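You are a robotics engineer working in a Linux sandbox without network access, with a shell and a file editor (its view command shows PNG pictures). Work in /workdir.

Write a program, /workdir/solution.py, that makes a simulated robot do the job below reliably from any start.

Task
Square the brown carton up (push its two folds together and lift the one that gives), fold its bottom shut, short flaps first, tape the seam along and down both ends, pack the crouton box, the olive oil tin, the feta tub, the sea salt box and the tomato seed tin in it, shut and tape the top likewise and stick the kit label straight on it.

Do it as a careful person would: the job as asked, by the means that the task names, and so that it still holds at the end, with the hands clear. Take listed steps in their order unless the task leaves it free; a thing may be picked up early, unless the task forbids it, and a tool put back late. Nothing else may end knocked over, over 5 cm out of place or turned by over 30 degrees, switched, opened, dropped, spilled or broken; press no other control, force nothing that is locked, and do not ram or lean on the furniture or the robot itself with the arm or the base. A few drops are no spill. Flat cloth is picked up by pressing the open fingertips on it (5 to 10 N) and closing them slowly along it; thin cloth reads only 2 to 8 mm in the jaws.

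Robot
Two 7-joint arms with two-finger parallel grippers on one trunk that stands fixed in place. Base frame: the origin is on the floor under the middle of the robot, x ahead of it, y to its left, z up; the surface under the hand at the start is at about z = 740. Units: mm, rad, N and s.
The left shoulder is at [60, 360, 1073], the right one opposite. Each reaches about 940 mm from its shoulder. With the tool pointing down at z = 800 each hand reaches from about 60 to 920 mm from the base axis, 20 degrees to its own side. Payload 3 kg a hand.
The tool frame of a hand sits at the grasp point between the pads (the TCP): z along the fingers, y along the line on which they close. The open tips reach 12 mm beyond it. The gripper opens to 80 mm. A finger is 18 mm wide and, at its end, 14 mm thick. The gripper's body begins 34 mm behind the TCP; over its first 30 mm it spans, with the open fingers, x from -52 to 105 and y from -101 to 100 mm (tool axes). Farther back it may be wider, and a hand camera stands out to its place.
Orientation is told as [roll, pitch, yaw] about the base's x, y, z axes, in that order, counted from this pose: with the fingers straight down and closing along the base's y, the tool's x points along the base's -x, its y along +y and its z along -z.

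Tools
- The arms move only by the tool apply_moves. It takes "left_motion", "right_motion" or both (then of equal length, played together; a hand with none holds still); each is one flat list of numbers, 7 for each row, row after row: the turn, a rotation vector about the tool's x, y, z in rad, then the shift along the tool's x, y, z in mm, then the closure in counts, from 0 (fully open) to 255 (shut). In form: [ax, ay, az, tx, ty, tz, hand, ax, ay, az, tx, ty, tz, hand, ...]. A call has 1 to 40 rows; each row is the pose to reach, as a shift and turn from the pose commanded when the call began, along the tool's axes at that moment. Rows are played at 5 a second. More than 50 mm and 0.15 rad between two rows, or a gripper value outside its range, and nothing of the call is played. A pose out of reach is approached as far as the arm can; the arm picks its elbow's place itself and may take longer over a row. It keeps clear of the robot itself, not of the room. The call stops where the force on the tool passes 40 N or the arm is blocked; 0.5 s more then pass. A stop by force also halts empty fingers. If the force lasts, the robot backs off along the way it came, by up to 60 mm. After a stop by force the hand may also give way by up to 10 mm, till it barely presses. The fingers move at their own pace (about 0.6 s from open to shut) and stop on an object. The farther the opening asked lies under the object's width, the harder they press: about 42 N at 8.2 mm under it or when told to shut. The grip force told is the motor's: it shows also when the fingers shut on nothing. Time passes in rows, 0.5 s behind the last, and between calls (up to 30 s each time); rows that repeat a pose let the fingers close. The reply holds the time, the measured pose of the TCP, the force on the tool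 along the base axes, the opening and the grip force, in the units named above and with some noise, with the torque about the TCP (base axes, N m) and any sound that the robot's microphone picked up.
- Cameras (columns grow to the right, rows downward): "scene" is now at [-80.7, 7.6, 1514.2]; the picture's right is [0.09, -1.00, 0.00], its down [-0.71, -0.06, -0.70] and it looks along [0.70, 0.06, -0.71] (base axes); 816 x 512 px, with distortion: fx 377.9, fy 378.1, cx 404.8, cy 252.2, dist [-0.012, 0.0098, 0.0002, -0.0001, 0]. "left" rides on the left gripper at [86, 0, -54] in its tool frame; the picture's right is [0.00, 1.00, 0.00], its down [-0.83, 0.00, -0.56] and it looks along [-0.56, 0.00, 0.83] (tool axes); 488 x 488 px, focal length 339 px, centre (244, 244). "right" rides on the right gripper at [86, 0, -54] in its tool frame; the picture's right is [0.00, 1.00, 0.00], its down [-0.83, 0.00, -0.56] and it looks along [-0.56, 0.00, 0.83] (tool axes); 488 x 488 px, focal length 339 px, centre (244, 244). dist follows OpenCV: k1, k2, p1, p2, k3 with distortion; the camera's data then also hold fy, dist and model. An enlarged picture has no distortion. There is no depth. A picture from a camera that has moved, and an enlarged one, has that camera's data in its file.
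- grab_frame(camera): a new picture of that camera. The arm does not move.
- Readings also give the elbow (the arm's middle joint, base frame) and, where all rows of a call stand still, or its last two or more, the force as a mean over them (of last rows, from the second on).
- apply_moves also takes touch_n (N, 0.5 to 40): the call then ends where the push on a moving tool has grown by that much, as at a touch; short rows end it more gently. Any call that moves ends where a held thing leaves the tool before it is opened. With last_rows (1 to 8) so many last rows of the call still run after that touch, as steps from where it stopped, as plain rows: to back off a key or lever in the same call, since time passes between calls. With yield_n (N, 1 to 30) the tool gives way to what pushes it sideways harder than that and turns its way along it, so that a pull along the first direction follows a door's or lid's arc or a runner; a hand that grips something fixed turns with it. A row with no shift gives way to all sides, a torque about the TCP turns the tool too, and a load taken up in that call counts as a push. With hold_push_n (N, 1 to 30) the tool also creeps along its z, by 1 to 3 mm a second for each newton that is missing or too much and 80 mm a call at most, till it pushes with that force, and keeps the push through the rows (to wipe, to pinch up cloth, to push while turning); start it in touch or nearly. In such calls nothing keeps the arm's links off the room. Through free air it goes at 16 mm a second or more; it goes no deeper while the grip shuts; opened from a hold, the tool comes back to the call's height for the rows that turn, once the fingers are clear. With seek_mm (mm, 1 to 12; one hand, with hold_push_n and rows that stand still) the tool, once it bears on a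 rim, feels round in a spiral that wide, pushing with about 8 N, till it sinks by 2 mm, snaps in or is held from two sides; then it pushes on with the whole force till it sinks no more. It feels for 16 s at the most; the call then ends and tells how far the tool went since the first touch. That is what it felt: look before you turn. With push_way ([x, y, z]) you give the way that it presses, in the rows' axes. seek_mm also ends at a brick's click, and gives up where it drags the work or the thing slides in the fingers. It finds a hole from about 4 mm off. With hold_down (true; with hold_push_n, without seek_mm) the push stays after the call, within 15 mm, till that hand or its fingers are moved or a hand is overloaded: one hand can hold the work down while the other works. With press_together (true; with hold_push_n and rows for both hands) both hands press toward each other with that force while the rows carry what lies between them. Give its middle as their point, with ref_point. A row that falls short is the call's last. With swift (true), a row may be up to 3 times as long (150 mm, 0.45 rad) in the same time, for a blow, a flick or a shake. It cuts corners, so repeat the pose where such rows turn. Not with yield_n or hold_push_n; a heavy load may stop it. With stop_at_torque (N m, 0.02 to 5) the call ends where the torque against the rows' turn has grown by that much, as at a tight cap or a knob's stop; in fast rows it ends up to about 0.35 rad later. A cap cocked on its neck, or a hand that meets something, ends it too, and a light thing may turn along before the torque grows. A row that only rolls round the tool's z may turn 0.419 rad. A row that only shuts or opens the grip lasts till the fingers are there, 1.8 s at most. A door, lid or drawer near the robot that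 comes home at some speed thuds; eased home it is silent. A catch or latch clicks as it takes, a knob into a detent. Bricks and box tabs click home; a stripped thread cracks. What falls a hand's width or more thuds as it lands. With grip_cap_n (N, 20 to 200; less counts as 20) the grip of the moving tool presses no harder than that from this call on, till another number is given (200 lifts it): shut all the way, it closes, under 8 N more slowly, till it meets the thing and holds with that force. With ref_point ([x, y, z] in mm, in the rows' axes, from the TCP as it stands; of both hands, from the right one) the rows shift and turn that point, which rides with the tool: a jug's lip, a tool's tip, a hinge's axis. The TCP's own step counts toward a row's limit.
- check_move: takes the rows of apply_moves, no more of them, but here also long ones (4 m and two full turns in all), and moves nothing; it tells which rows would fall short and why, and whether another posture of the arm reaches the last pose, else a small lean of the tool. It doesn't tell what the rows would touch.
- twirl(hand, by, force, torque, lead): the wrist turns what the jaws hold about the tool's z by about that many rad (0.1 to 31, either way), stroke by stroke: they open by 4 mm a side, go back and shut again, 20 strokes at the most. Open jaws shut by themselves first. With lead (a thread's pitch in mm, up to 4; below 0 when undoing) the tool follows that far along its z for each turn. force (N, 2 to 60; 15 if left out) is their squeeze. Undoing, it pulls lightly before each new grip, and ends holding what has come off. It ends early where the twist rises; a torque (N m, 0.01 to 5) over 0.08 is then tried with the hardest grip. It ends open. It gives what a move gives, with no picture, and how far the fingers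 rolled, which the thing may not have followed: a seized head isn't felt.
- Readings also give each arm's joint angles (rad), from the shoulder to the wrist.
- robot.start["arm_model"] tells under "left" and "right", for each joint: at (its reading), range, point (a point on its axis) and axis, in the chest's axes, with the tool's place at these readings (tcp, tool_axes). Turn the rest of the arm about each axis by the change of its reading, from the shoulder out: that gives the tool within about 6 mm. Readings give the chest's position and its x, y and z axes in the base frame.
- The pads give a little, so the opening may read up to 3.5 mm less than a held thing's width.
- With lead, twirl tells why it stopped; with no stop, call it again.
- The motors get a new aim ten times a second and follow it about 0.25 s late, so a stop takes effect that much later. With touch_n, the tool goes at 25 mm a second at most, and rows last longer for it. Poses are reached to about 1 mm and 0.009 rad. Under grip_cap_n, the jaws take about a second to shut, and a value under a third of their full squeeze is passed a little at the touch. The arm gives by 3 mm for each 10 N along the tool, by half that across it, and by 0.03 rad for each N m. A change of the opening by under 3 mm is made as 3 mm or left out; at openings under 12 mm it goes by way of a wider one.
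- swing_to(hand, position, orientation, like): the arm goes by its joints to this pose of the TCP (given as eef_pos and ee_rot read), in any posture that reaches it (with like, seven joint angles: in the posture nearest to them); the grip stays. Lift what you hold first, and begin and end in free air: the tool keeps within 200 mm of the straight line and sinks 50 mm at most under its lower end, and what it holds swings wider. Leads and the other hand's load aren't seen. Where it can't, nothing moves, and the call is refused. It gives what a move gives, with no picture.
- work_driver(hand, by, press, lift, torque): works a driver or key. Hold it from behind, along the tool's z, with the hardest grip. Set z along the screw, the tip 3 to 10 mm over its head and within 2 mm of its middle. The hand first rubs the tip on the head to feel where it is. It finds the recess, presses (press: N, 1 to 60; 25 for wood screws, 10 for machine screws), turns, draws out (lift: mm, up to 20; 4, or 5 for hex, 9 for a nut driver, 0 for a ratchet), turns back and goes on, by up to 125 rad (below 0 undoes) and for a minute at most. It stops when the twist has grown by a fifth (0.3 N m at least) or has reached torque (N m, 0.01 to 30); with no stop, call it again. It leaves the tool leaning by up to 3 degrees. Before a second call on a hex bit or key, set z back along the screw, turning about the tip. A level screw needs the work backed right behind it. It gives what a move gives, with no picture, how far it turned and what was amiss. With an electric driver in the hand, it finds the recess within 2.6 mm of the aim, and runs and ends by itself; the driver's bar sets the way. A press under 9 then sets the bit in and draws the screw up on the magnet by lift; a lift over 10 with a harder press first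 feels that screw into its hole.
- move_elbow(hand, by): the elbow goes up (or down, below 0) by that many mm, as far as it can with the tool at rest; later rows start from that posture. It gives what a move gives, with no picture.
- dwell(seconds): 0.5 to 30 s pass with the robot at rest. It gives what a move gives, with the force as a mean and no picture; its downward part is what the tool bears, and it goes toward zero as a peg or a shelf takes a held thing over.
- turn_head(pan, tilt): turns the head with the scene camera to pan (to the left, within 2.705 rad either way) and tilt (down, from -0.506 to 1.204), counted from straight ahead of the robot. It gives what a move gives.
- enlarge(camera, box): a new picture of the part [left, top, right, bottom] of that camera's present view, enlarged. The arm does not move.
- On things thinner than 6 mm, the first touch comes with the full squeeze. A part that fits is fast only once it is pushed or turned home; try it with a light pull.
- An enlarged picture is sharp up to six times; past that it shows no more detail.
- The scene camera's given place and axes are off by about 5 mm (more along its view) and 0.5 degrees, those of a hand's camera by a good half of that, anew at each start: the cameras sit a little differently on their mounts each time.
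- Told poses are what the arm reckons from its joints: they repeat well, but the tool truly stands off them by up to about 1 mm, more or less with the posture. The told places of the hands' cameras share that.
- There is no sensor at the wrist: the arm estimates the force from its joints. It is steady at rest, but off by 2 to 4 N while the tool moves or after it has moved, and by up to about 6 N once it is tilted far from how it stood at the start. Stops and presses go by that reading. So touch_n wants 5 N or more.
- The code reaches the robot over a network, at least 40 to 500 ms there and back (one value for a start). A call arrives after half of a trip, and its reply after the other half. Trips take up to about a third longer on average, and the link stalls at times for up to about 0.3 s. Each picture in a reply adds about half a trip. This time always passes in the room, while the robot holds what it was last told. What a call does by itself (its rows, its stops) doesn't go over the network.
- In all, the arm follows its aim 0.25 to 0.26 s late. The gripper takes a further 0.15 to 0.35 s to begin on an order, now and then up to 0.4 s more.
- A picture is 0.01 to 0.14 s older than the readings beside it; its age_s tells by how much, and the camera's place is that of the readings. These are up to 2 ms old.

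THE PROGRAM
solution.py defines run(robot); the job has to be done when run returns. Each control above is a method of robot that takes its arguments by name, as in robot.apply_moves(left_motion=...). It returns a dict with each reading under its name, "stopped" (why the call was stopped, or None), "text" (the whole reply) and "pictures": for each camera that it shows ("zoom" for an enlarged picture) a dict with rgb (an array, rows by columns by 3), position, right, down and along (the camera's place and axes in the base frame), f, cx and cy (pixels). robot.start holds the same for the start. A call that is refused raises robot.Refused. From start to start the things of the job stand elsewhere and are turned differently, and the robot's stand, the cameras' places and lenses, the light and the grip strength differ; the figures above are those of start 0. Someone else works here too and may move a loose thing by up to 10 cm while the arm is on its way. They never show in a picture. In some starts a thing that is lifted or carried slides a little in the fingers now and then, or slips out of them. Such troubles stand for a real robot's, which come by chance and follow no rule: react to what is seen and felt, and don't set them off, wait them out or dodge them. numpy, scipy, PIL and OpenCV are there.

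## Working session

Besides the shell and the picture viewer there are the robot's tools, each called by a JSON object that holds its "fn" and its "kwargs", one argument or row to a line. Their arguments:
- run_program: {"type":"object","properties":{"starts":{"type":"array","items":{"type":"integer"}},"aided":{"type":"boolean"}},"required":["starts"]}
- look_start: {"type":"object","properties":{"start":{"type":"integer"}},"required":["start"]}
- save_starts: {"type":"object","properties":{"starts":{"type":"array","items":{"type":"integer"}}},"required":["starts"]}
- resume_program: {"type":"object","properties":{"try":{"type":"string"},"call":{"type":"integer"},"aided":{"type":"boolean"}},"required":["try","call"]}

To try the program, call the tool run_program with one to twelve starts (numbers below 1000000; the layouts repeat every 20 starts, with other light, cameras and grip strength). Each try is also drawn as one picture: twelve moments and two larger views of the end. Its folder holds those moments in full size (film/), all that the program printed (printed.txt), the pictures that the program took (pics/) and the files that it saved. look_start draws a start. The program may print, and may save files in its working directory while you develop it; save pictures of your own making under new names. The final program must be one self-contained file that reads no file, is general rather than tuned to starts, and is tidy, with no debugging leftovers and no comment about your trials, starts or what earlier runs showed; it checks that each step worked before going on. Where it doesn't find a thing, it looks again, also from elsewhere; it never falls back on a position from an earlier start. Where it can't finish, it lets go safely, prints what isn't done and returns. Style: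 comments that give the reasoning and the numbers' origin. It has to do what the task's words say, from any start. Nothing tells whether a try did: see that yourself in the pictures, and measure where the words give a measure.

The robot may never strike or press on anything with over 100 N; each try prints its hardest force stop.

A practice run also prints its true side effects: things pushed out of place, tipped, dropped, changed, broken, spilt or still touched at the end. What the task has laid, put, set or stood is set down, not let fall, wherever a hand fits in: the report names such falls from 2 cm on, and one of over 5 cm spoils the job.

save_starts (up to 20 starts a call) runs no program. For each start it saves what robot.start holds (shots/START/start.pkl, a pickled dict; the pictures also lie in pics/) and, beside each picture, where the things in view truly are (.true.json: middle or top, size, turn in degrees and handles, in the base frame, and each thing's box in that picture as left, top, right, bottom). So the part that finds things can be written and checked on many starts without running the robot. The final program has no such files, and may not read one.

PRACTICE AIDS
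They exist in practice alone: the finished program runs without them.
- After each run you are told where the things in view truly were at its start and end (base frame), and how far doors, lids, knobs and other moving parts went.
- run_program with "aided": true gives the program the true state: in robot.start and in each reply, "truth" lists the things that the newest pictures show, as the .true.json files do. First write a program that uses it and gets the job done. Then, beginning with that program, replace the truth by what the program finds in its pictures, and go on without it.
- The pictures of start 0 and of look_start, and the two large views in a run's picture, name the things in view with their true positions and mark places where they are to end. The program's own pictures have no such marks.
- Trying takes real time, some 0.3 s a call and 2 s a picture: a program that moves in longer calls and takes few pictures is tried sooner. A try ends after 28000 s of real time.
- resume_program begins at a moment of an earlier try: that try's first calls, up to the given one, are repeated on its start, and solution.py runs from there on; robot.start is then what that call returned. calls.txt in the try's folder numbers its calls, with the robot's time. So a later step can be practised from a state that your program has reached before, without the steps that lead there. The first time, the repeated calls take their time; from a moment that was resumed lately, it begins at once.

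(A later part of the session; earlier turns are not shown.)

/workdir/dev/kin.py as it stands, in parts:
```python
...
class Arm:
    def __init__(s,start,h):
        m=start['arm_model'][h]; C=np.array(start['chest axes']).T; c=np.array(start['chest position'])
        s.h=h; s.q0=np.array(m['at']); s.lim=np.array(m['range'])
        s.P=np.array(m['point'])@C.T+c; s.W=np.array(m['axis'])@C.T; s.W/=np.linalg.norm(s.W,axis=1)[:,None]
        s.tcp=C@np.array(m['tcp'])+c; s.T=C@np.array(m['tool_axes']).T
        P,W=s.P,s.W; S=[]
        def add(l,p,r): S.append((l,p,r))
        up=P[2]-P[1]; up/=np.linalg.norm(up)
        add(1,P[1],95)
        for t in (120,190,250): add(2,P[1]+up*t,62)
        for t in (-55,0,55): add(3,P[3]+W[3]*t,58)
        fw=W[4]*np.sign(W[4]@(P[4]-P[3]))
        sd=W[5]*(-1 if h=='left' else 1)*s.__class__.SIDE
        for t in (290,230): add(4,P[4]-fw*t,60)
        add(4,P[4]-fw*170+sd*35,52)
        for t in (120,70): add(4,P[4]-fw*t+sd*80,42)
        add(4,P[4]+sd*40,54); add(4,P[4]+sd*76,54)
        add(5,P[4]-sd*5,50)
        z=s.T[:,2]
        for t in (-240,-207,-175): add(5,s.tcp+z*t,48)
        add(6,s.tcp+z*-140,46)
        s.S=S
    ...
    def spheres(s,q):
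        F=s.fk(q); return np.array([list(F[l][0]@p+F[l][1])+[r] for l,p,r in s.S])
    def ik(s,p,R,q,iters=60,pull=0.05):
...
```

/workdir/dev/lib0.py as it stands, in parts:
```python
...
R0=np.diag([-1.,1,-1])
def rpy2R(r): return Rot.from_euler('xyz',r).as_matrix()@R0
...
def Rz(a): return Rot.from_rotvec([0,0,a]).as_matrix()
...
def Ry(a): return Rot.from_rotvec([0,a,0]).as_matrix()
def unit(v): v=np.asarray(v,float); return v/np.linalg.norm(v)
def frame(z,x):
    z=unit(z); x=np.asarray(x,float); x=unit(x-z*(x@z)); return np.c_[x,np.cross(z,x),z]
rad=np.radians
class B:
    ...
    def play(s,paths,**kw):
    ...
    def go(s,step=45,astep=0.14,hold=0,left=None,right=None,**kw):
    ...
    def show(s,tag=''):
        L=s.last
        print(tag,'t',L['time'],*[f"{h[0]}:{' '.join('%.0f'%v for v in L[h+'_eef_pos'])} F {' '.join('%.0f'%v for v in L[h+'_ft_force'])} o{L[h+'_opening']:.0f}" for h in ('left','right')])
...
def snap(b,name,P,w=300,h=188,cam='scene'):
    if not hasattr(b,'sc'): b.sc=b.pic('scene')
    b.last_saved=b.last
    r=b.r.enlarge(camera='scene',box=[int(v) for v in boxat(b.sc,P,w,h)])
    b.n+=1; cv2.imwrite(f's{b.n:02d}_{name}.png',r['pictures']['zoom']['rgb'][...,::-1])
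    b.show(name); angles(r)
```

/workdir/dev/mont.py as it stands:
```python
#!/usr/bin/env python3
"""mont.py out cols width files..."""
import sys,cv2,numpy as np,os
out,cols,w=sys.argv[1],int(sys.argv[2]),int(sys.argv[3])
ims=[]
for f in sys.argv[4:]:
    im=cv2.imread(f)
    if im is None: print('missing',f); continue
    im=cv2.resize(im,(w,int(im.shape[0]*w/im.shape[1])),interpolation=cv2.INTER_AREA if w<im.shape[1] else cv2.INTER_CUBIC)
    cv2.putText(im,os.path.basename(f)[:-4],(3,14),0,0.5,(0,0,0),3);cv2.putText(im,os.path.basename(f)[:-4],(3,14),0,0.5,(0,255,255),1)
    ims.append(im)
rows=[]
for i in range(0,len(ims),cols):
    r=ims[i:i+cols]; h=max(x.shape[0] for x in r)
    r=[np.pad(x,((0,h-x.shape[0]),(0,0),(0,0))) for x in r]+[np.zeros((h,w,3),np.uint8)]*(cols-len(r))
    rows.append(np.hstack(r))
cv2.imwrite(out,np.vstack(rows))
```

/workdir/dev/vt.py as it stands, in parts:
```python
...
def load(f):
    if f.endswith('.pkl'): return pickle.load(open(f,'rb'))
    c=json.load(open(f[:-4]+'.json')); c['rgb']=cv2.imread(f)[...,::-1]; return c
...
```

{"fn": "resume_program", "kwargs": {
  "try": "runs/011_start4",
  "call": 12,
  "aided": true
}}

```text
start 4: the program ran to its end; ended at 39 s after 10 calls; force stops 1, the hardest at 44 N; side effects: none; picture: runs/014_start4/film.png
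truly, at the start (base frame, mm): crouton box middle [308.0, 208.0, 760.0], turned 171.0 degrees; brown carton inside top [374.0, 5.0, 828.0], turned -90.0 degrees; olive oil tin middle [323.0, 390.0, 756.0], turned 52.0 degrees; feta tub middle [449.0, 220.0, 758.0], turned -157.0 degrees; sea salt box middle [461.0, 337.0, 756.0], turned -136.0 degrees; tomato seed tin middle [303.0, -574.0, 751.0], turned -4.0 degrees; kit label middle [554.0, 250.0, 815.0], turned -90.0 degrees; leaflet middle [793.0, -110.0, 873.0], turned -90.0 degrees; brown carton back top flap middle [513.0, -165.0, 752.0], turned to 0.0 degrees (shut 90.0, open 0.0); label feeder middle [580.0, 250.0, 777.0], turned -90.0 degrees; brown carton back wall middle [419.0, -165.0, 752.0], turned to 178.0 degrees (shut 90.0, open 0.0); brown carton front top flap middle [513.0, 5.0, 742.0], turned to 0.0 degrees (shut 90.0, open 0.0); brown carton left top flap middle [509.0, 40.0, 749.0], turned to 0.0 degrees (shut 90.0, open 0.0); brown carton left wall middle [419.0, 40.0, 749.0], turned to 2.0 degrees (shut 90.0, open 0.0); green tape gun middle [448.0, -406.0, 769.0], turned 2.0 degrees; brown carton back bottom flap middle [325.0, -165.0, 752.0], turned to 0.0 degrees (shut 90.0, open 0.0)
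truly, at the end (base frame, mm): brown carton middle [417.0, 65.0, 841.0], turned -81.0 degrees; crouton box middle [308.0, 208.0, 760.0], turned 171.0 degrees; olive oil tin middle [323.0, 390.0, 756.0], turned 52.0 degrees; feta tub middle [449.0, 220.0, 758.0], turned -157.0 degrees; sea salt box middle [461.0, 337.0, 756.0], turned -136.0 degrees; tomato seed tin middle [303.0, -574.0, 751.0], turned -4.0 degrees; kit label middle [554.0, 250.0, 815.0], turned -90.0 degrees; brown carton left wall middle [420.0, 46.0, 943.0], turned to 55.5 degrees (shut 90.0, open 0.0); brown carton back bottom flap middle [352.0, -121.0, 844.0], turned to 0.0 degrees (shut 90.0, open 0.0); brown carton back wall middle [445.0, -106.0, 844.0], turned to 124.5 degrees (shut 90.0, open 0.0); brown carton left top flap middle [509.0, 61.0, 943.0], turned to 0.1 degrees (shut 90.0, open 0.0); green tape gun middle [448.0, -406.0, 769.0], turned 2.0 degrees; brown carton left bottom flap middle [331.0, 32.0, 943.0], turned to 0.1 degrees (shut 90.0, open 0.0); brown carton back top flap middle [538.0, -91.0, 844.0], turned to 0.0 degrees (shut 90.0, open 0.0); brown carton front top flap middle [510.0, 79.0, 842.0], turned to 1.1 degrees (shut 90.0, open 0.0); brown carton right bottom flap middle [353.0, -102.0, 742.0], turned to 0.6 degrees (shut 90.0, open 0.0)
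truly, parts that move: brown carton back top flap turns from 90 (shut) to 0 (open) degrees: 0 at the start, 0 to 0 on the way, 0 at the end; brown carton back wall turns from 90 (shut) to 0 (open) degrees: 178 at the start, 45 to 178 on the way, 124.5 at the end; brown carton front top flap turns from 90 (shut) to 0 (open) degrees: 0 at the start, 0 to 1.1 on the way, 1.1 at the end; brown carton left top flap turns from 90 (shut) to 0 (open) degrees: 0 at the start, 0 to 0.1 on the way, 0.1 at the end; brown carton left wall turns from 90 (shut) to 0 (open) degrees: 2 at the start, 2 to 135 on the way, 55.5 at the end; brown carton back bottom flap turns from 90 (shut) to 0 (open) degrees: 0 at the start, 0 to 0 on the way, 0 at the end; brown carton right wall turns from 90 (shut) to 0 (open) degrees: 135 at the start, 57.2 to 135 on the way, 57.2 at the end; brown carton left bottom flap turns from 90 (shut) to 0 (open) degrees: 0 at the start, 0 to 0.1 on the way, 0.1 at the end
th108 t 26.4 l:419 76 913 F -0 -0 2 o0 r:419 -196 902 F -1 2 -1 o0
     C 420 -24 823 y-90 t43; bw=72; lw=108; rw=108
half t 29.7 l:419 38 979 F -2 2 2 o0 r:419 -203 848 F 0 -1 -1 o0
     C 420 -11 855 y-90 t71; bw=72; lw=108; rw=108
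STOP stopped in row 9 (left hand): the force on the tool passed its limit at 44 N (the readings
laid t 32.0 l:423 15 994 F 0 -1 -0 o0 r:425 -200 805 F -0 0 -2 o0
     C 427 2 863 y-80 t88; bw=92; lw=88; rbf=1; rw=88
free t 38.6 l:423 207 1025 F 1 -0 2 o0 r:424 -274 925 F -1 1 -2 o0
     C 417 65 841 y-81 t55; bw=124; ftf=1; lw=56
```

```bash
cd /workdir; python3 dev/mont.py /tmp/m.png 2 600 runs/014_start4/s0*.png
```

```text
(no output)
```

View /tmp/m.png

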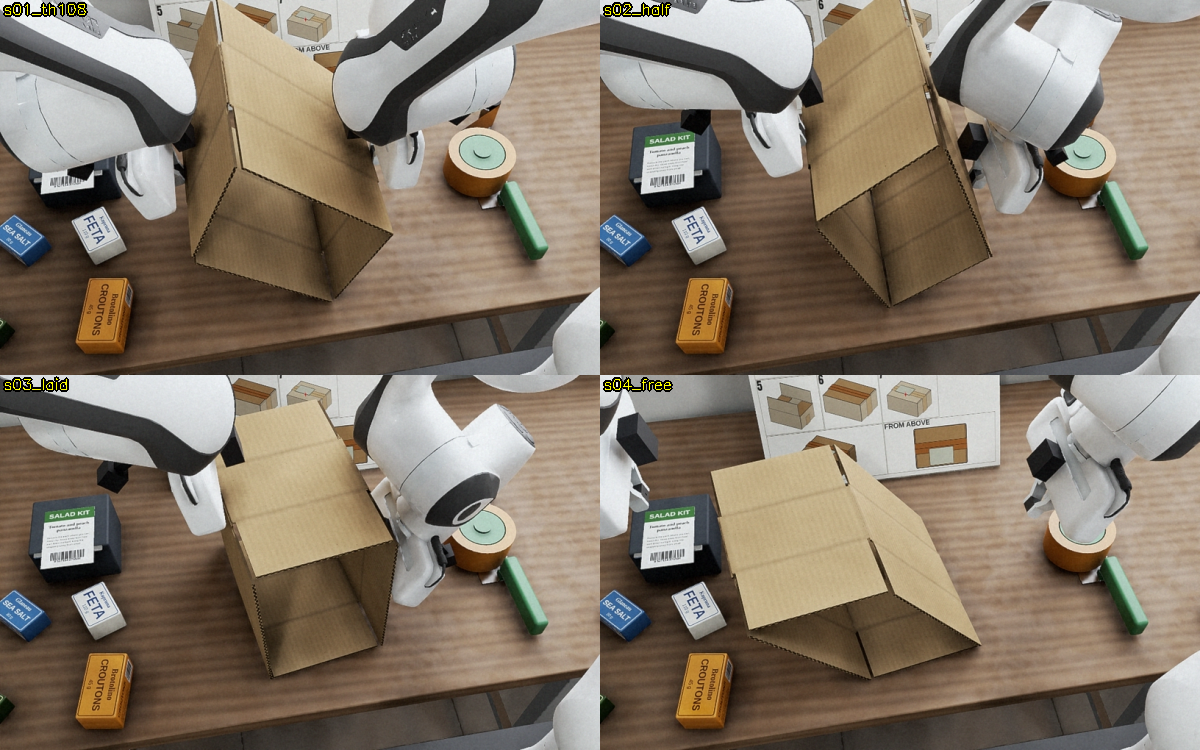

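```bash
cd /workdir
cat > dev/e12.py <<'EOF'
def run(robot):
    b=B(robot)
    X=419
    C=[X,-80,850]
    def hand(side,phi,y,z,up):
        zz=np.array([0,-side*np.sin(phi),-np.cos(phi)])
        R=frame(zz,[0,side,0])
        inw=np.array([0,-side*np.cos(phi),np.sin(phi)])
        return np.array([X,y,z])-zz*(12-up)-inw*9,R,255
    L=lambda y,z,phi=10:hand(1,rad(phi),y,z,2); Rt=lambda y,z,phi=-12:hand(-1,rad(phi),y,z,9)
    yl,yr=125,-285
    b.go(left=L(yl+12,850),right=Rt(yr-12,850))
    b.go(left=L(yl+8,756),right=Rt(yr-8,761))
    b.go(left=L(yl+8,746),right=Rt(yr-8,751),step=3,hold=1)
    b.go(left=L(yl-2,746),right=Rt(yr+2,751),step=3,hold=1)
    def state(th,tau=None,By=-115):
        tau=max(0,min(th-55,np.interp(th,[55,90,120,150,160],[16,35,47,47,42]))) if tau is None else tau
        t,u=rad(th),rad(tau); Bz=745
        sq=np.interp(th,[2,8,14,25,60,90],[2,4,3,0,-2,-3])
        A=np.array([By+240*np.cos(u),Bz+1+240*np.sin(u)]); Cc=np.array([By-170*np.cos(t-u),Bz+170*np.sin(t-u)])
        d=unit(A-Cc); A=A-d*sq; Cc=Cc+d*sq
        lp=np.interp(th-tau,[55,80,110],[10,28,55]); rp=np.interp(th,[0,50,90,130],[-12,-20,-5,15])
        return L(A[0],A[1],lp),Rt(Cc[0],Cc[1],rp)
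    def pl(S,name=None):
        S+=S[-1:]*2
        b.play({'left':[s[0] for s in S],'right':[s[1] for s in S]})
        if name: snap(b,name,C,360,226)
    pl([state(t) for t in np.r_[np.linspace(2,30,12),np.linspace(34,136,26)]],'135')
    u=np.linspace(0,1,28)[1:]
    S=[state(np.interp(k,[0,.25,1],[136,115,76]),np.interp(k,[0,.25,1],[47,41,0]),np.interp(k,[0,.25,1],[-115,-115,-200])) for k in u]
    pl(S[:18],'d1'); pl(S[18:23],'d2'); pl(S[23:],'d3')
    b.go(left=(b.cmd['left'][0]+[0,15,5],),right=(b.cmd['right'][0]+[0,-70,0],),step=7)
    b.go(left=(b.cmd['left'][0]+[0,30,200],),right=(b.cmd['right'][0]+[0,-20,60],))
    snap(b,'free',C,360,226)
    def grip(c,Rb,gap,hdeg=-40,off=35,al=40,g=0):
        out=[]
        for side in (1,-1):
            n=np.array([0,side,0.]); h=np.array([np.sin(rad(hdeg)),0,np.cos(rad(hdeg))])
            z=-(n*np.cos(rad(al))+h*np.sin(rad(al)))
            R=frame(z,h)
            p=n*(123.5+13+gap)+[0,0,off]
            out.append((np.array(c)+Rb@p,Rb@R,g))
        return out
    c=np.array([X,-80,740+88.5]); I=np.eye(3)
    l,r=grip(c+[0,0,80],I,70); b.go(left=l,right=r)
    l,r=grip(c,I,70); b.go(left=l,right=r); snap(b,'pre',C,360,226)
    l,r=grip(c,I,8); b.go(left=l,right=r,step=10,hold=1); b.show()
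    for gap in (2,0,-2,-4):
        l,r=grip(c,I,gap); b.go(left=l,right=r,step=2,hold=2); b.show(f'gap{gap}')
    snap(b,'grip',C,360,226)
    pl([grip(c+[0,0,z],I,-4) for z in (10,30,60,90)],'lift')
    c2=c+[0,0,90]
    pl([grip(c2,Ry(rad(a)),-4) for a in np.linspace(0,90,16)],'turned')
    pl([grip(c2,Rz(rad(a))@Ry(rad(90)),-4) for a in np.linspace(0,45,9)],'yawed')
    Rb=Rz(rad(45))@Ry(rad(90))
    pl([grip([X,-80,z],Rb,-4) for z in (905,892,885,882,880,878)],'down')
    pl([grip([X,-80,878],Rb,g) for g in (0,5,20,40)],'rel')
    pl([grip([X,-80,z],Rb,70) for z in (900,1050)],'up')
EOF
cat dev/lib0.py dev/e12.py > solution.py
```

```text
(no output)
```

{"fn": "run_program", "kwargs": {
  "starts": [4],
  "aided": true
}}

```text
start 4: the program ran to its end; ended at 58 s after 37 calls; force stops 0; side effects: kit carton is still touched; picture: runs/015_start4/film.png
truly, at the start (base frame, mm): crouton box middle [308.0, 208.0, 760.0], turned 171.0 degrees; brown carton inside top [374.0, 5.0, 828.0], turned -90.0 degrees; olive oil tin middle [323.0, 390.0, 756.0], turned 52.0 degrees; feta tub middle [449.0, 220.0, 758.0], turned -157.0 degrees; sea salt box middle [461.0, 337.0, 756.0], turned -136.0 degrees; tomato seed tin middle [303.0, -574.0, 751.0], turned -4.0 degrees; kit label middle [554.0, 250.0, 815.0], turned -90.0 degrees; leaflet middle [793.0, -110.0, 873.0], turned -90.0 degrees; brown carton back top flap middle [513.0, -165.0, 752.0], turned to 0.0 degrees (shut 90.0, open 0.0); label feeder middle [580.0, 250.0, 777.0], turned -90.0 degrees; brown carton back wall middle [419.0, -165.0, 752.0], turned to 178.0 degrees (shut 90.0, open 0.0); brown carton front top flap middle [513.0, 5.0, 742.0], turned to 0.0 degrees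 (shut 90.0, open 0.0); brown carton left top flap middle [509.0, 40.0, 749.0], turned to 0.0 degrees (shut 90.0, open 0.0); brown carton left wall middle [419.0, 40.0, 749.0], turned to 2.0 degrees (shut 90.0, open 0.0); green tape gun middle [448.0, -406.0, 769.0], turned 2.0 degrees; brown carton back bottom flap middle [325.0, -165.0, 752.0], turned to 0.0 degrees (shut 90.0, open 0.0)
truly, at the end (base frame, mm): brown carton middle [270.0, -15.0, 742.0], turned -20.0 degrees; crouton box middle [308.0, 208.0, 760.0], turned 171.0 degrees; brown carton inside top [255.0, -57.0, 829.0], turned -20.0 degrees; olive oil tin middle [323.0, 390.0, 756.0], turned 52.0 degrees; feta tub middle [451.0, 233.0, 758.0], turned -164.0 degrees; sea salt box middle [461.0, 337.0, 756.0], turned -136.0 degrees; tomato seed tin middle [303.0, -574.0, 751.0], turned -4.0 degrees; kit label middle [554.0, 250.0, 815.0], turned -90.0 degrees; brown carton back top flap middle [435.0, 24.0, 839.0], turned to 0.8 degrees (shut 90.0, open 0.0); brown carton left top flap middle [254.0, 87.0, 793.0], turned to -0.3 degrees (shut 90.0, open 0.0); brown carton back wall middle [403.0, -64.0, 840.0], turned to 146.3 degrees (shut 90.0, open 0.0); brown carton left wall middle [223.0, 3.0, 793.0], turned to 33.7 degrees (shut 90.0, open 0.0); brown carton front top flap middle [303.0, 73.0, 743.0], turned to 1.1 degrees (shut 90.0, open 0.0); brown carton back bottom flap middle [370.0, -152.0, 840.0], turned to 0.6 degrees (shut 90.0, open 0.0); brown carton right bottom flap middle [418.0, -166.0, 789.0], turned to 0.3 degrees (shut 90.0, open 0.0); leaflet middle [800.0, -114.0, 873.0], turned -89.0 degrees
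truly, parts that move: brown carton back top flap turns from 90 (shut) to 0 (open) degrees: 0 at the start, 0 to 0.9 on the way, 0.8 at the end; brown carton back wall turns from 90 (shut) to 0 (open) degrees: 178 at the start, 45 to 178 on the way, 146.3 at the end; brown carton front top flap turns from 90 (shut) to 0 (open) degrees: 0 at the start, 0 to 4.2 on the way, 1.1 at the end; brown carton left top flap turns from 90 (shut) to 0 (open) degrees: 0 at the start, -2.3 to 0 on the way, -0.3 at the end; brown carton left wall turns from 90 (shut) to 0 (open) degrees: 2 at the start, 2 to 135 on the way, 33.7 at the end; brown carton back bottom flap turns from 90 (shut) to 0 (open) degrees: 0 at the start, 0 to 0.8 on the way, 0.6 at the end; brown carton left bottom flap turns from 90 (shut) to 0 (open) degrees: 0 at the start, 0 to 0 on the way, 0 at the end; brown carton front bottom flap turns from 90 (shut) to 0 (open) degrees: 0 at the start, 0 to 0 on the way, 0 at the end
135 t 15.9 l:420 68 925 F -1 7 3 o0 r:419 -132 915 F 0 -7 -2 o0
     C 420 -26 831 y-90 t48; bw=45; lw=135; rw=135
d1 t 20.7 l:418 81 826 F -0 -1 2 o0 r:418 -217 914 F -0 -0 -2 o0
     C 420 -50 742 y-90 t0; bw=102; lw=78; rw=78
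d2 t 23.0 l:419 69 784 F -2 -1 0 o0 r:419 -237 915 F 0 2 1 o0
     C 420 -58 742 y-90 t0; bw=106; lw=74; rw=74
d3 t 24.9 l:419 56 755 F -0 1 17 o0 r:419 -252 916 F -0 2 1 o0
     C 420 -81 742 y-90 t0; bw=104; lw=76; rw=76
free t 29.1 l:419 100 955 F -1 -1 -0 o0 r:419 -342 976 F 1 -0 0 o0
     C 420 -81 742 y-90 t0; bw=107; lw=73; rw=73
pre t 35.2 l:418 126 863 F -3 -2 2 o80 r:419 -287 863 F 2 -2 -0 o80
     C 420 -81 742 y-90 t0; bw=107; lw=73; rw=73
 t 37.5 l:419 65 863 F -2 -2 2 o80 r:419 -225 864 F 1 -2 -2 o80
gap2 t 39.3 l:419 59 864 F -1 0 2 o80 r:419 -219 864 F 1 -3 -0 o80
gap0 t 40.5 l:418 59 864 F -2 3 3 o80 r:418 -219 864 F 1 -6 -1 o80
gap-2 t 41.7 l:418 59 863 F -2 9 3 o80 r:418 -218 864 F 2 -12 -2 o80
gap-4 t 42.8 l:418 58 864 F -4 11 2 o80 r:418 -218 864 F 2 -15 -3 o80
grip t 42.8 l:418 58 864 F -4 11 2 o80 r:418 -218 864 F 2 -15 -3 o80
     C 420 -75 752 y-88 t5; bbf=1; bw=97; lw=83; rw=83
lift t 44.7 l:419 53 954 F -2 -0 2 o80 r:419 -213 954 F 1 -4 -0 o80
     C 408 -36 773 y-85 t11; bbf=1; bw=115; lw=65; rw=65
turned t 49.0 l:454 53 919 F -2 1 2 o80 r:454 -213 918 F 1 -2 -2 o80
     C 347 17 834 y-77 t45; bw=136; ltf=-1; lw=44; rbf=2; rw=44
yawed t 52.0 l:349 38 919 F -4 -2 1 o80 r:537 -149 918 F -0 -4 -1 o80
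     C 297 -57 835 y-32 t45; bw=137; ltf=-1; lw=43; rbf=2; rw=43
down t 54.3 l:350 39 879 F -3 -4 5 o80 r:537 -149 878 F 0 -3 -3 o80
     C 279 -36 831 y-33 t44; btf=1; bw=151; ftf=4; ltf=-2; lw=29; rbf=1; rw=29
rel t 56.2 l:318 69 878 F -2 -2 2 o80 r:568 -181 878 F 1 -3 -2 o80
     C 271 -16 742 y-22 t0; bbf=1; btf=1; bw=151; ftf=1; lw=29; rw=29
up t 58.3 l:298 90 1050 F -4 -2 1 o80 r:590 -201 1050 F -0 -2 -2 o80
     C 270 -15 742 y-20 t0; bbf=1; btf=1; bw=146; ftf=1; lw=34
```

```bash
cd /workdir; python3 dev/mont.py /tmp/m.png 3 480 runs/015_start4/s0[2-9]*.png runs/015_start4/s10*.png
```

```text
(no output)
```

View /tmp/m.png

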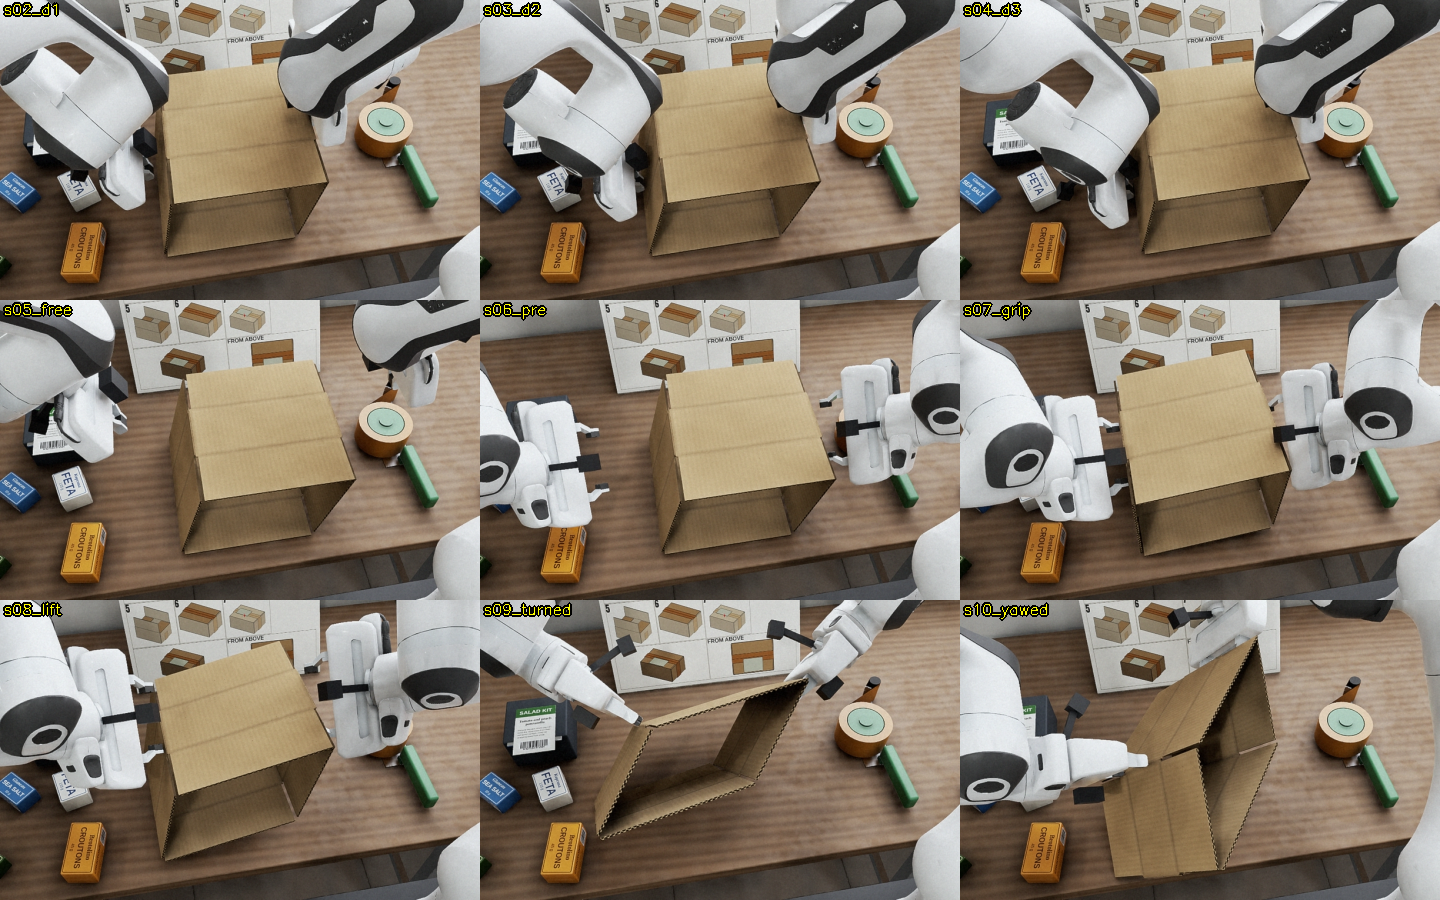

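```bash
cd /workdir
sed -i "s/sd=W\[5\]\*(-1 if h=='left' else 1)\*s.__class__.SIDE/sd=W[5]*np.sign(W[5][1])*(-1 if h=='left' else 1)/" dev/kin.py
cat > /tmp/ik1.py <<'EOF'
import sys; sys.path.insert(0,'/workdir/dev')
from kin import *; from lib0 import *
import pickle
st=pickle.load(open('/workdir/shots/4/start.pkl','rb'))
A=Arm(st,'right')
print(np.round(A.q0,2), np.round(A.P,0).tolist(), np.round(A.W,2).tolist())
def path(c,psi,beta,ztop):
    t=np.array([-np.sin(psi),np.cos(psi),0]); Z=np.array([0,0,1.]); k=np.cross(Z,t); out=[]
    # (s along t, z, angle of a from straight down toward +t)
    for s,dz,an in [(-136,-50,52),(-136,0,52),(-124,12,20),(-60,12,0),(40,12,-20),(124,12,-50),(136,0,-55),(136,-75,-50),(136,-75,-35)]:
        a=-Z*np.cos(rad(an))+t*np.sin(rad(an)); G=np.c_[a,np.cross(k,a),k]
        o=np.array([c[0],c[1],ztop+dz])+t*s
        out.append((o+G@[-170,35,0],G@Ry(-beta)@R0))
    return out
for c in ((419,-80),(419,20),(519,120),(741,-240),(610,-66)):
  for beta in (0,30,50):
    o=f'{c} b{beta}:'
    for psi in (15,30,45,60,75,90):
        worst=9; err=0; dmin=1e9; xmin=1e9
        for zt in (930,843):
            P=path(c,rad(psi),rad(beta),zt); best=None
            for q7 in (-2.5,-0.8,1):
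              for q1 in (-.5,.6):
                q=np.array(st['right_joint angles']); q[6]=q7; q[0]=q1
                q,e,ea=A.ik(*P[3],q,60,0.15); Q={3:q}; E=e+ea*300
                for rng in ((2,1,0),(4,5,6,7,8)):
                    q=Q[3]
                    for i in rng: q,e,ea=A.ik(*P[i],q,25,0.1); Q[i]=q; E=max(E,e+ea*300)
                Q=np.array(list(Q.values())); m=np.minimum(Q-A.lim[:,0],A.lim[:,1]-Q).min(0)
                sc=m.min()-E/10
                if best is None or sc>best[0]: best=(sc,m.argmin(),Q)
            if best[0]<worst: worst,j=best[0],best[1]
            for q in best[2]:
                S=A.spheres(q)[7:]; xmin=min(xmin,(np.hypot(S[:,0]+60,S[:,1])-S[:,3]).min())
        o+=f' | {psi}: {worst:.2f} j{j+1} d{xmin:.0f}'
    print(o,flush=True)
EOF
time python3 /tmp/ik1.py
```

```text
[ 0.29  0.17  0.1   2.05 -0.02  0.92  0.39] [[60.0, -360.0, 1073.0], [60.0, -360.0, 1073.0], [110.0, -345.0, 1385.0], [185.0, -315.0, 1371.0], [515.0, -181.0, 1205.0], [515.0, -181.0, 1205.0], [596.0, -147.0, 1098.0]] [[0.0, 0.0, 1.0], [-0.28, 0.96, 0.0], [0.16, 0.05, 0.99], [-0.37, 0.93, 0.02], [0.74, 0.3, -0.6], [-0.38, 0.92, -0.0], [-0.0, -0.0, -1.0]]
(419, -80) b0: | 15: -4.19 j5 d-48 | 30: -16.08 j5 d-46 | 45: -46.64 j5 d-36 | 60: -29.70 j4 d31 | 75: -17.74 j4 d170 | 90: -54.31 j1 d77
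(419, -80) b30: | 15: 0.14 j5 d153 | 30: 0.04 j6 d94 | 45: 0.11 j6 d-38 | 60: 0.08 j5 d-23 | 75: -3.69 j5 d36 | 90: -42.57 j3 d121
(419, -80) b50: | 15: 0.20 j4 d141 | 30: 0.21 j2 d96 | 45: 0.16 j2 d59 | 60: 0.08 j7 d4 | 75: 0.03 j4 d-39 | 90: -112.35 j1 d74
(419, 20) b0: | 15: -16.50 j5 d-31 | 30: -33.88 j5 d-42 | 45: -42.03 j5 d-19 | 60: -31.35 j5 d-35 | 75: -14.38 j5 d146 | 90: -5.00 j4 d204
(419, 20) b30: | 15: -1.14 j2 d167 | 30: 0.12 j5 d105 | 45: -1.43 j6 d-15 | 60: 0.11 j5 d-15 | 75: -0.50 j5 d-30 | 90: -11.16 j2 d51
(419, 20) b50: | 15: 0.18 j4 d-2 | 30: 0.27 j2 d-48 | 45: 0.17 j2 d73 | 60: 0.12 j2 d54 | 75: 0.07 j7 d-28 | 90: -10.96 j6 d-22
(519, 120) b0: | 15: -5.55 j5 d184 | 30: -22.20 j5 d181 | 45: -15.46 j2 d216 | 60: -20.50 j5 d194 | 75: -3.99 j5 d191 | 90: -8.89 j2 d179
(519, 120) b30: | 15: -32.79 j5 d228 | 30: 0.06 j2 d182 | 45: -7.26 j6 d18 | 60: -0.30 j5 d-32 | 75: -7.72 j7 d136 | 90: -16.28 j2 d191
(519, 120) b50: | 15: -56.45 j2 d57 | 30: 0.02 j7 d163 | 45: 0.17 j2 d176 | 60: 0.05 j7 d164 | 75: -10.92 j7 d95 | 90: -21.26 j7 d129
(741, -240) b0: | 15: -14.42 j2 d446 | 30: -12.66 j5 d372 | 45: -1.24 j7 d335 | 60: -12.88 j7 d352 | 75: -22.19 j7 d396 | 90: -26.59 j7 d463
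(741, -240) b30: | 15: 0.07 j6 d185 | 30: -0.89 j7 d122 | 45: -13.36 j2 d379 | 60: -21.63 j2 d412 | 75: -29.57 j7 d343 | 90: -33.36 j7 d413
(741, -240) b50: | 15: 0.14 j2 d382 | 30: -6.80 j7 d387 | 45: -18.72 j7 d362 | 60: -27.94 j7 d362 | 75: -33.91 j7 d337 | 90: -37.62 j7 d383
(610, -66) b0: | 15: -27.61 j5 d244 | 30: -33.17 j2 d283 | 45: -19.63 j5 d244 | 60: -2.07 j5 d245 | 75: -0.31 j7 d266 | 90: -12.03 j7 d308
(610, -66) b30: | 15: 0.17 j2 d81 | 30: -0.77 j6 d60 | 45: -44.29 j2 d-51 | 60: -30.90 j5 d221 | 75: -13.36 j5 d218 | 90: -20.65 j2 d278
(610, -66) b50: | 15: -18.13 j7 d249 | 30: -12.00 j7 d261 | 45: 0.04 j7 d128 | 60: -10.23 j7 d124 | 75: -18.03 j7 d214 | 90: -25.04 j7 d172
real	0m53.669s
user	0m53.789s
sys	0m0.036s
```

View /workdir/runs/015_start4/film.png

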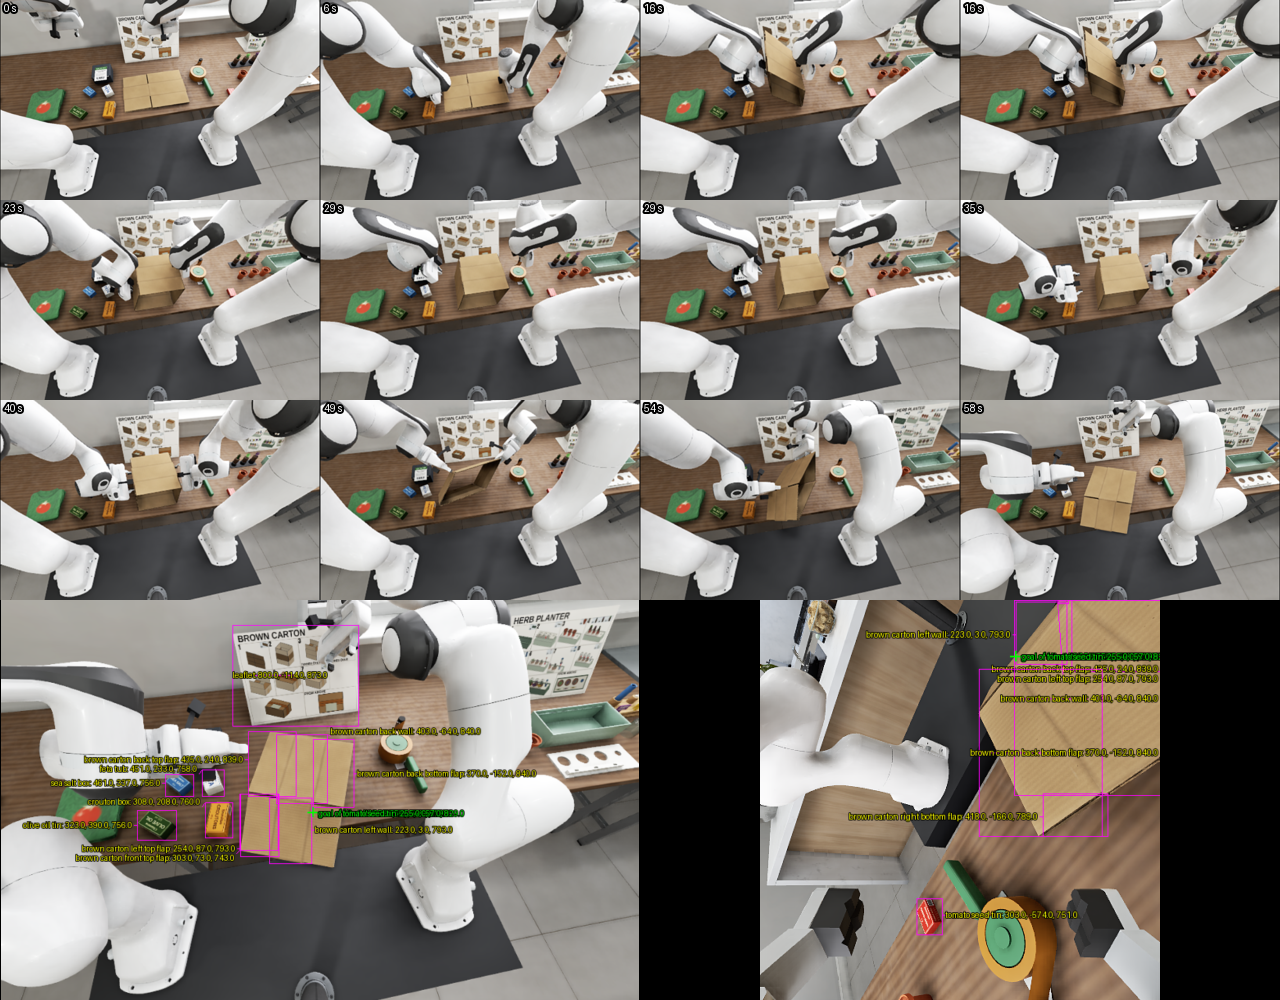

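```bash
cd /workdir; cat > dev/aik.py <<'EOF'
import numpy as np
from scipy.spatial.transform import Rotation as Rot
# zero configuration in the base frame axes, shoulder at origin
LIM=np.array([[-2.86,2.86],[-1.73,1.73],[-2.86,2.86],[0.1,3.04],[-2.86,2.86],[-0.58,3.12],[-3.65,2.08]])
def rz(a):
    c,s=np.cos(a),np.sin(a); o=np.zeros(np.shape(a)+(3,3)); o[...,0,0]=c;o[...,1,1]=c;o[...,0,1]=-s;o[...,1,0]=s;o[...,2,2]=1; return o
def ry(a):
    c,s=np.cos(a),np.sin(a); o=np.zeros(np.shape(a)+(3,3)); o[...,0,0]=c;o[...,2,2]=c;o[...,0,2]=s;o[...,2,0]=-s;o[...,1,1]=1; return o
UP=np.array([82.5,0,316.]); FORE=np.array([-82.5,0,384.]); HAND=np.array([-88,0,210.4])
SH={'left':np.array([60,360,1073.]),'right':np.array([60,-360,1073.])}
def frames(q):
    q=np.asarray(q); R3=rz(q[...,0])@ry(q[...,1])@rz(q[...,2]); R4=R3@ry(q[...,3]); R5=R4@rz(q[...,4]); R6=R5@ry(q[...,5]); R7=R6@rz(q[...,6])
    return R3,R4,R5,R6,R7
def fk(q,h):
    R3,R4,R5,R6,R7=frames(q)
    return SH[h]+R3@UP+R4@FORE+R6@HAND,R7
def ik(p,R,h,q7):
    """all solutions for each q7: array (4,len(q7),7), nan where none"""
    R6=R@rz(-q7); w=p-SH[h]-R6@HAND; d2=(w*w).sum(-1)
    lu,lf=np.linalg.norm(UP),np.linalg.norm(FORE)
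    with np.errstate(invalid='ignore'):
        q4=np.arccos((d2-lu*lu-lf*lf)/(2*lu*lf))+np.arctan2(UP[0],UP[2])-np.arctan2(FORE[0],FORE[2])
        u=FORE+np.einsum('nji,j->ni',ry(q4),UP); v=np.einsum('nji,nj->ni',R6,w); out=[]
        for sg in (1,-1):
            mx=sg*np.sqrt(u[:,0]**2-v[:,1]**2)
            q5=np.arctan2(0,u[:,0])-np.arctan2(v[:,1],mx)
            q6=np.arctan2(mx,u[:,2])-np.arctan2(v[:,0],v[:,2])
            R3=R6@ry(-q6)@rz(-q5)@ry(-q4)
            for s2 in (1,-1):
                q2=s2*np.arccos(np.clip(R3[:,2,2],-1,1)); q1=np.arctan2(s2*R3[:,1,2],s2*R3[:,0,2]); q3=np.arctan2(s2*R3[:,2,1],-s2*R3[:,2,0])
                q=np.stack([q1,q2,q3,q4,q5,q6,q7],-1); mid=LIM.mean(1); out.append((q-mid+np.pi)%(2*np.pi)-np.pi+mid)
    return np.array(out)
def margin(q): return np.nan_to_num(np.minimum(q-LIM[:,0],LIM[:,1]-q).min(-1),nan=-9)
def spheres(q,h):
    R3,R4,R5,R6,R7=frames(q); S=SH[h]; E=S+R3@UP; W=E+R4@FORE; o=[]
    sd=-1 if h=='left' else 1
    for t in (120,190,250): o.append((S+R3@np.array([0,0,t]),62))
    for t in (-55,55): o.append((E+R3@np.array([0,t,0]),58))
    for t in (290,230): o.append((W+R5@np.array([0,0,-t]),60))
    for y,t,r in ((35,170,52),(80,120,42),(80,70,42),(40,0,54),(76,0,54)): o.append((W+R5@np.array([0,sd*y,-t]),r))
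    o.append((W,50))
    for t in (-30,3,35,70): o.append((W+R6@np.array([-88,0,t]),48))
    return np.stack([a for a,r in o],-2),np.array([r for a,r in o])
Q7=np.arange(-3.6,2.08,0.04)
def cands(p,R,h,extra=None):
    q=ik(p,R,h,Q7).reshape(-1,7); m=margin(q); k=m>0; q,m=q[k],m[k]
    if len(q):
        C,r=spheres(q,h)
        clr=np.minimum((C[...,2]-r-800).min(-1),(np.hypot(C[...,0]+110,C[...,1])-r-90).min(-1))
        clr=np.minimum(clr,(np.hypot(*(C[:,10:,:2]-SH[h][:2]).transpose(2,0,1))-r[10:]-70+np.maximum(0,C[:,10:,2]-1130)).min(-1))
        if extra: clr=np.minimum(clr,extra(C,r))
        m=np.minimum(m,clr/100)
    return q,m
def best_path(P,h,jump=0.45,extra=None):
    q,m=cands(*P[0],h,extra); hist=[(q,None)]
    for p,R in P[1:]:
        q2,m2=cands(p,R,h,extra)
        if not len(q) or not len(q2): return -1,None
        D=np.abs(q2[:,None]-q[None]).max(-1); S=np.where(D<jump,m[None]-D*1e-3,-2); j=S.argmax(1)
        m=np.minimum(m2,S.max(1))+m2*1e-3; q=q2; hist.append((q,j))
    i=m.argmax(); Q=[]
    for q,j in hist[::-1]:
        Q.append(q[i]); i=j[i] if j is not None else 0
    return m.max(),np.array(Q[::-1])
if __name__=='__main__':
    import pickle,sys; sys.path.insert(0,'/workdir/dev'); from lib0 import *
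    for s in (0,4,9):
        st=pickle.load(open(f'/workdir/shots/{s}/start.pkl','rb'))
        for h in ('left','right'):
            q=np.array(st[h+'_joint angles']); p,R=fk(q,h)
            print(np.round(p-st[h+'_eef_pos'],1),np.round(Rot.from_matrix(R.T@rpy2R(st[h+'_ee_rot'])).as_rotvec(),3),np.nanmin(np.abs(ik(p,R,h,q[6:])-q).max(-1)))
EOF
python3 dev/aik.py
```

```text
[   0.2 -171.7   -3.2] [ 0.005  0.001 -0.008] 8.881784197001252e-16
[ 0.1 -0.4 -3.2] [ 0.001  0.    -0.001] 9.020562075079397e-16
[-0.2 46.7 -3.5] [ 0. -0. -0.] 4.440892098500626e-16
[ 0.1 -0.3 -3.5] [ 0.001  0.    -0.001] 1.6930901125533637e-15
[-0.4 29.3 -3.7] [-0.    -0.     0.001] 6.661338147750939e-16
[-0.1  0.5 -2.9] [-0.     0.001  0.   ] 9.769962616701378e-15
```

```bash
cd /workdir; python3 - <<'EOF'
import pickle,numpy as np
for s in (0,7):
  st=pickle.load(open(f'shots/{s}/start.pkl','rb'))
  m=st['arm_model']['left']; print(np.round(m['range'],2).tolist(),np.round(m['axis'],2).tolist(),np.round(m['point'],0).tolist()[0], st['chest position'],st['chest axes'][0])
EOF
sed -i 's/HAND=np.array(\[-88,0,210.4\])/HAND=np.array([-88,0,207.1])/' dev/aik.py
```

```text
[[-2.86, 2.86], [-1.73, 1.73], [-2.86, 2.86], [0.1, 3.04], [-2.86, 2.86], [-0.58, 3.12], [-3.65, 2.08]] [[0.0, 0.0, -1.0], [-0.22, 0.98, 0.0], [0.34, 0.08, -0.94], [-0.2, 0.98, 0.01], [-0.85, -0.18, 0.49], [-0.21, 0.98, -0.0], [0.0, 0.0, 1.0]] [60.0, 360.0, 0.0] [0.0, -0.2, 1072.9] [1.0, 0.0004, 0.0]
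[[-2.86, 2.86], [-1.73, 1.73], [-2.86, 2.86], [0.1, 3.04], [-2.86, 2.86], [-0.58, 3.12], [-3.65, 2.08]] [[0.0, 0.0, -1.0], [-0.09, 1.0, 0.0], [0.4, 0.04, -0.91], [-0.06, 1.0, 0.01], [-0.76, -0.05, 0.65], [-0.07, 1.0, -0.0], [0.0, 0.0, 1.0]] [60.0, 360.0, 0.0] [0.1, -0.1, 1073.0] [1.0, 0.0004, 0.0]
```

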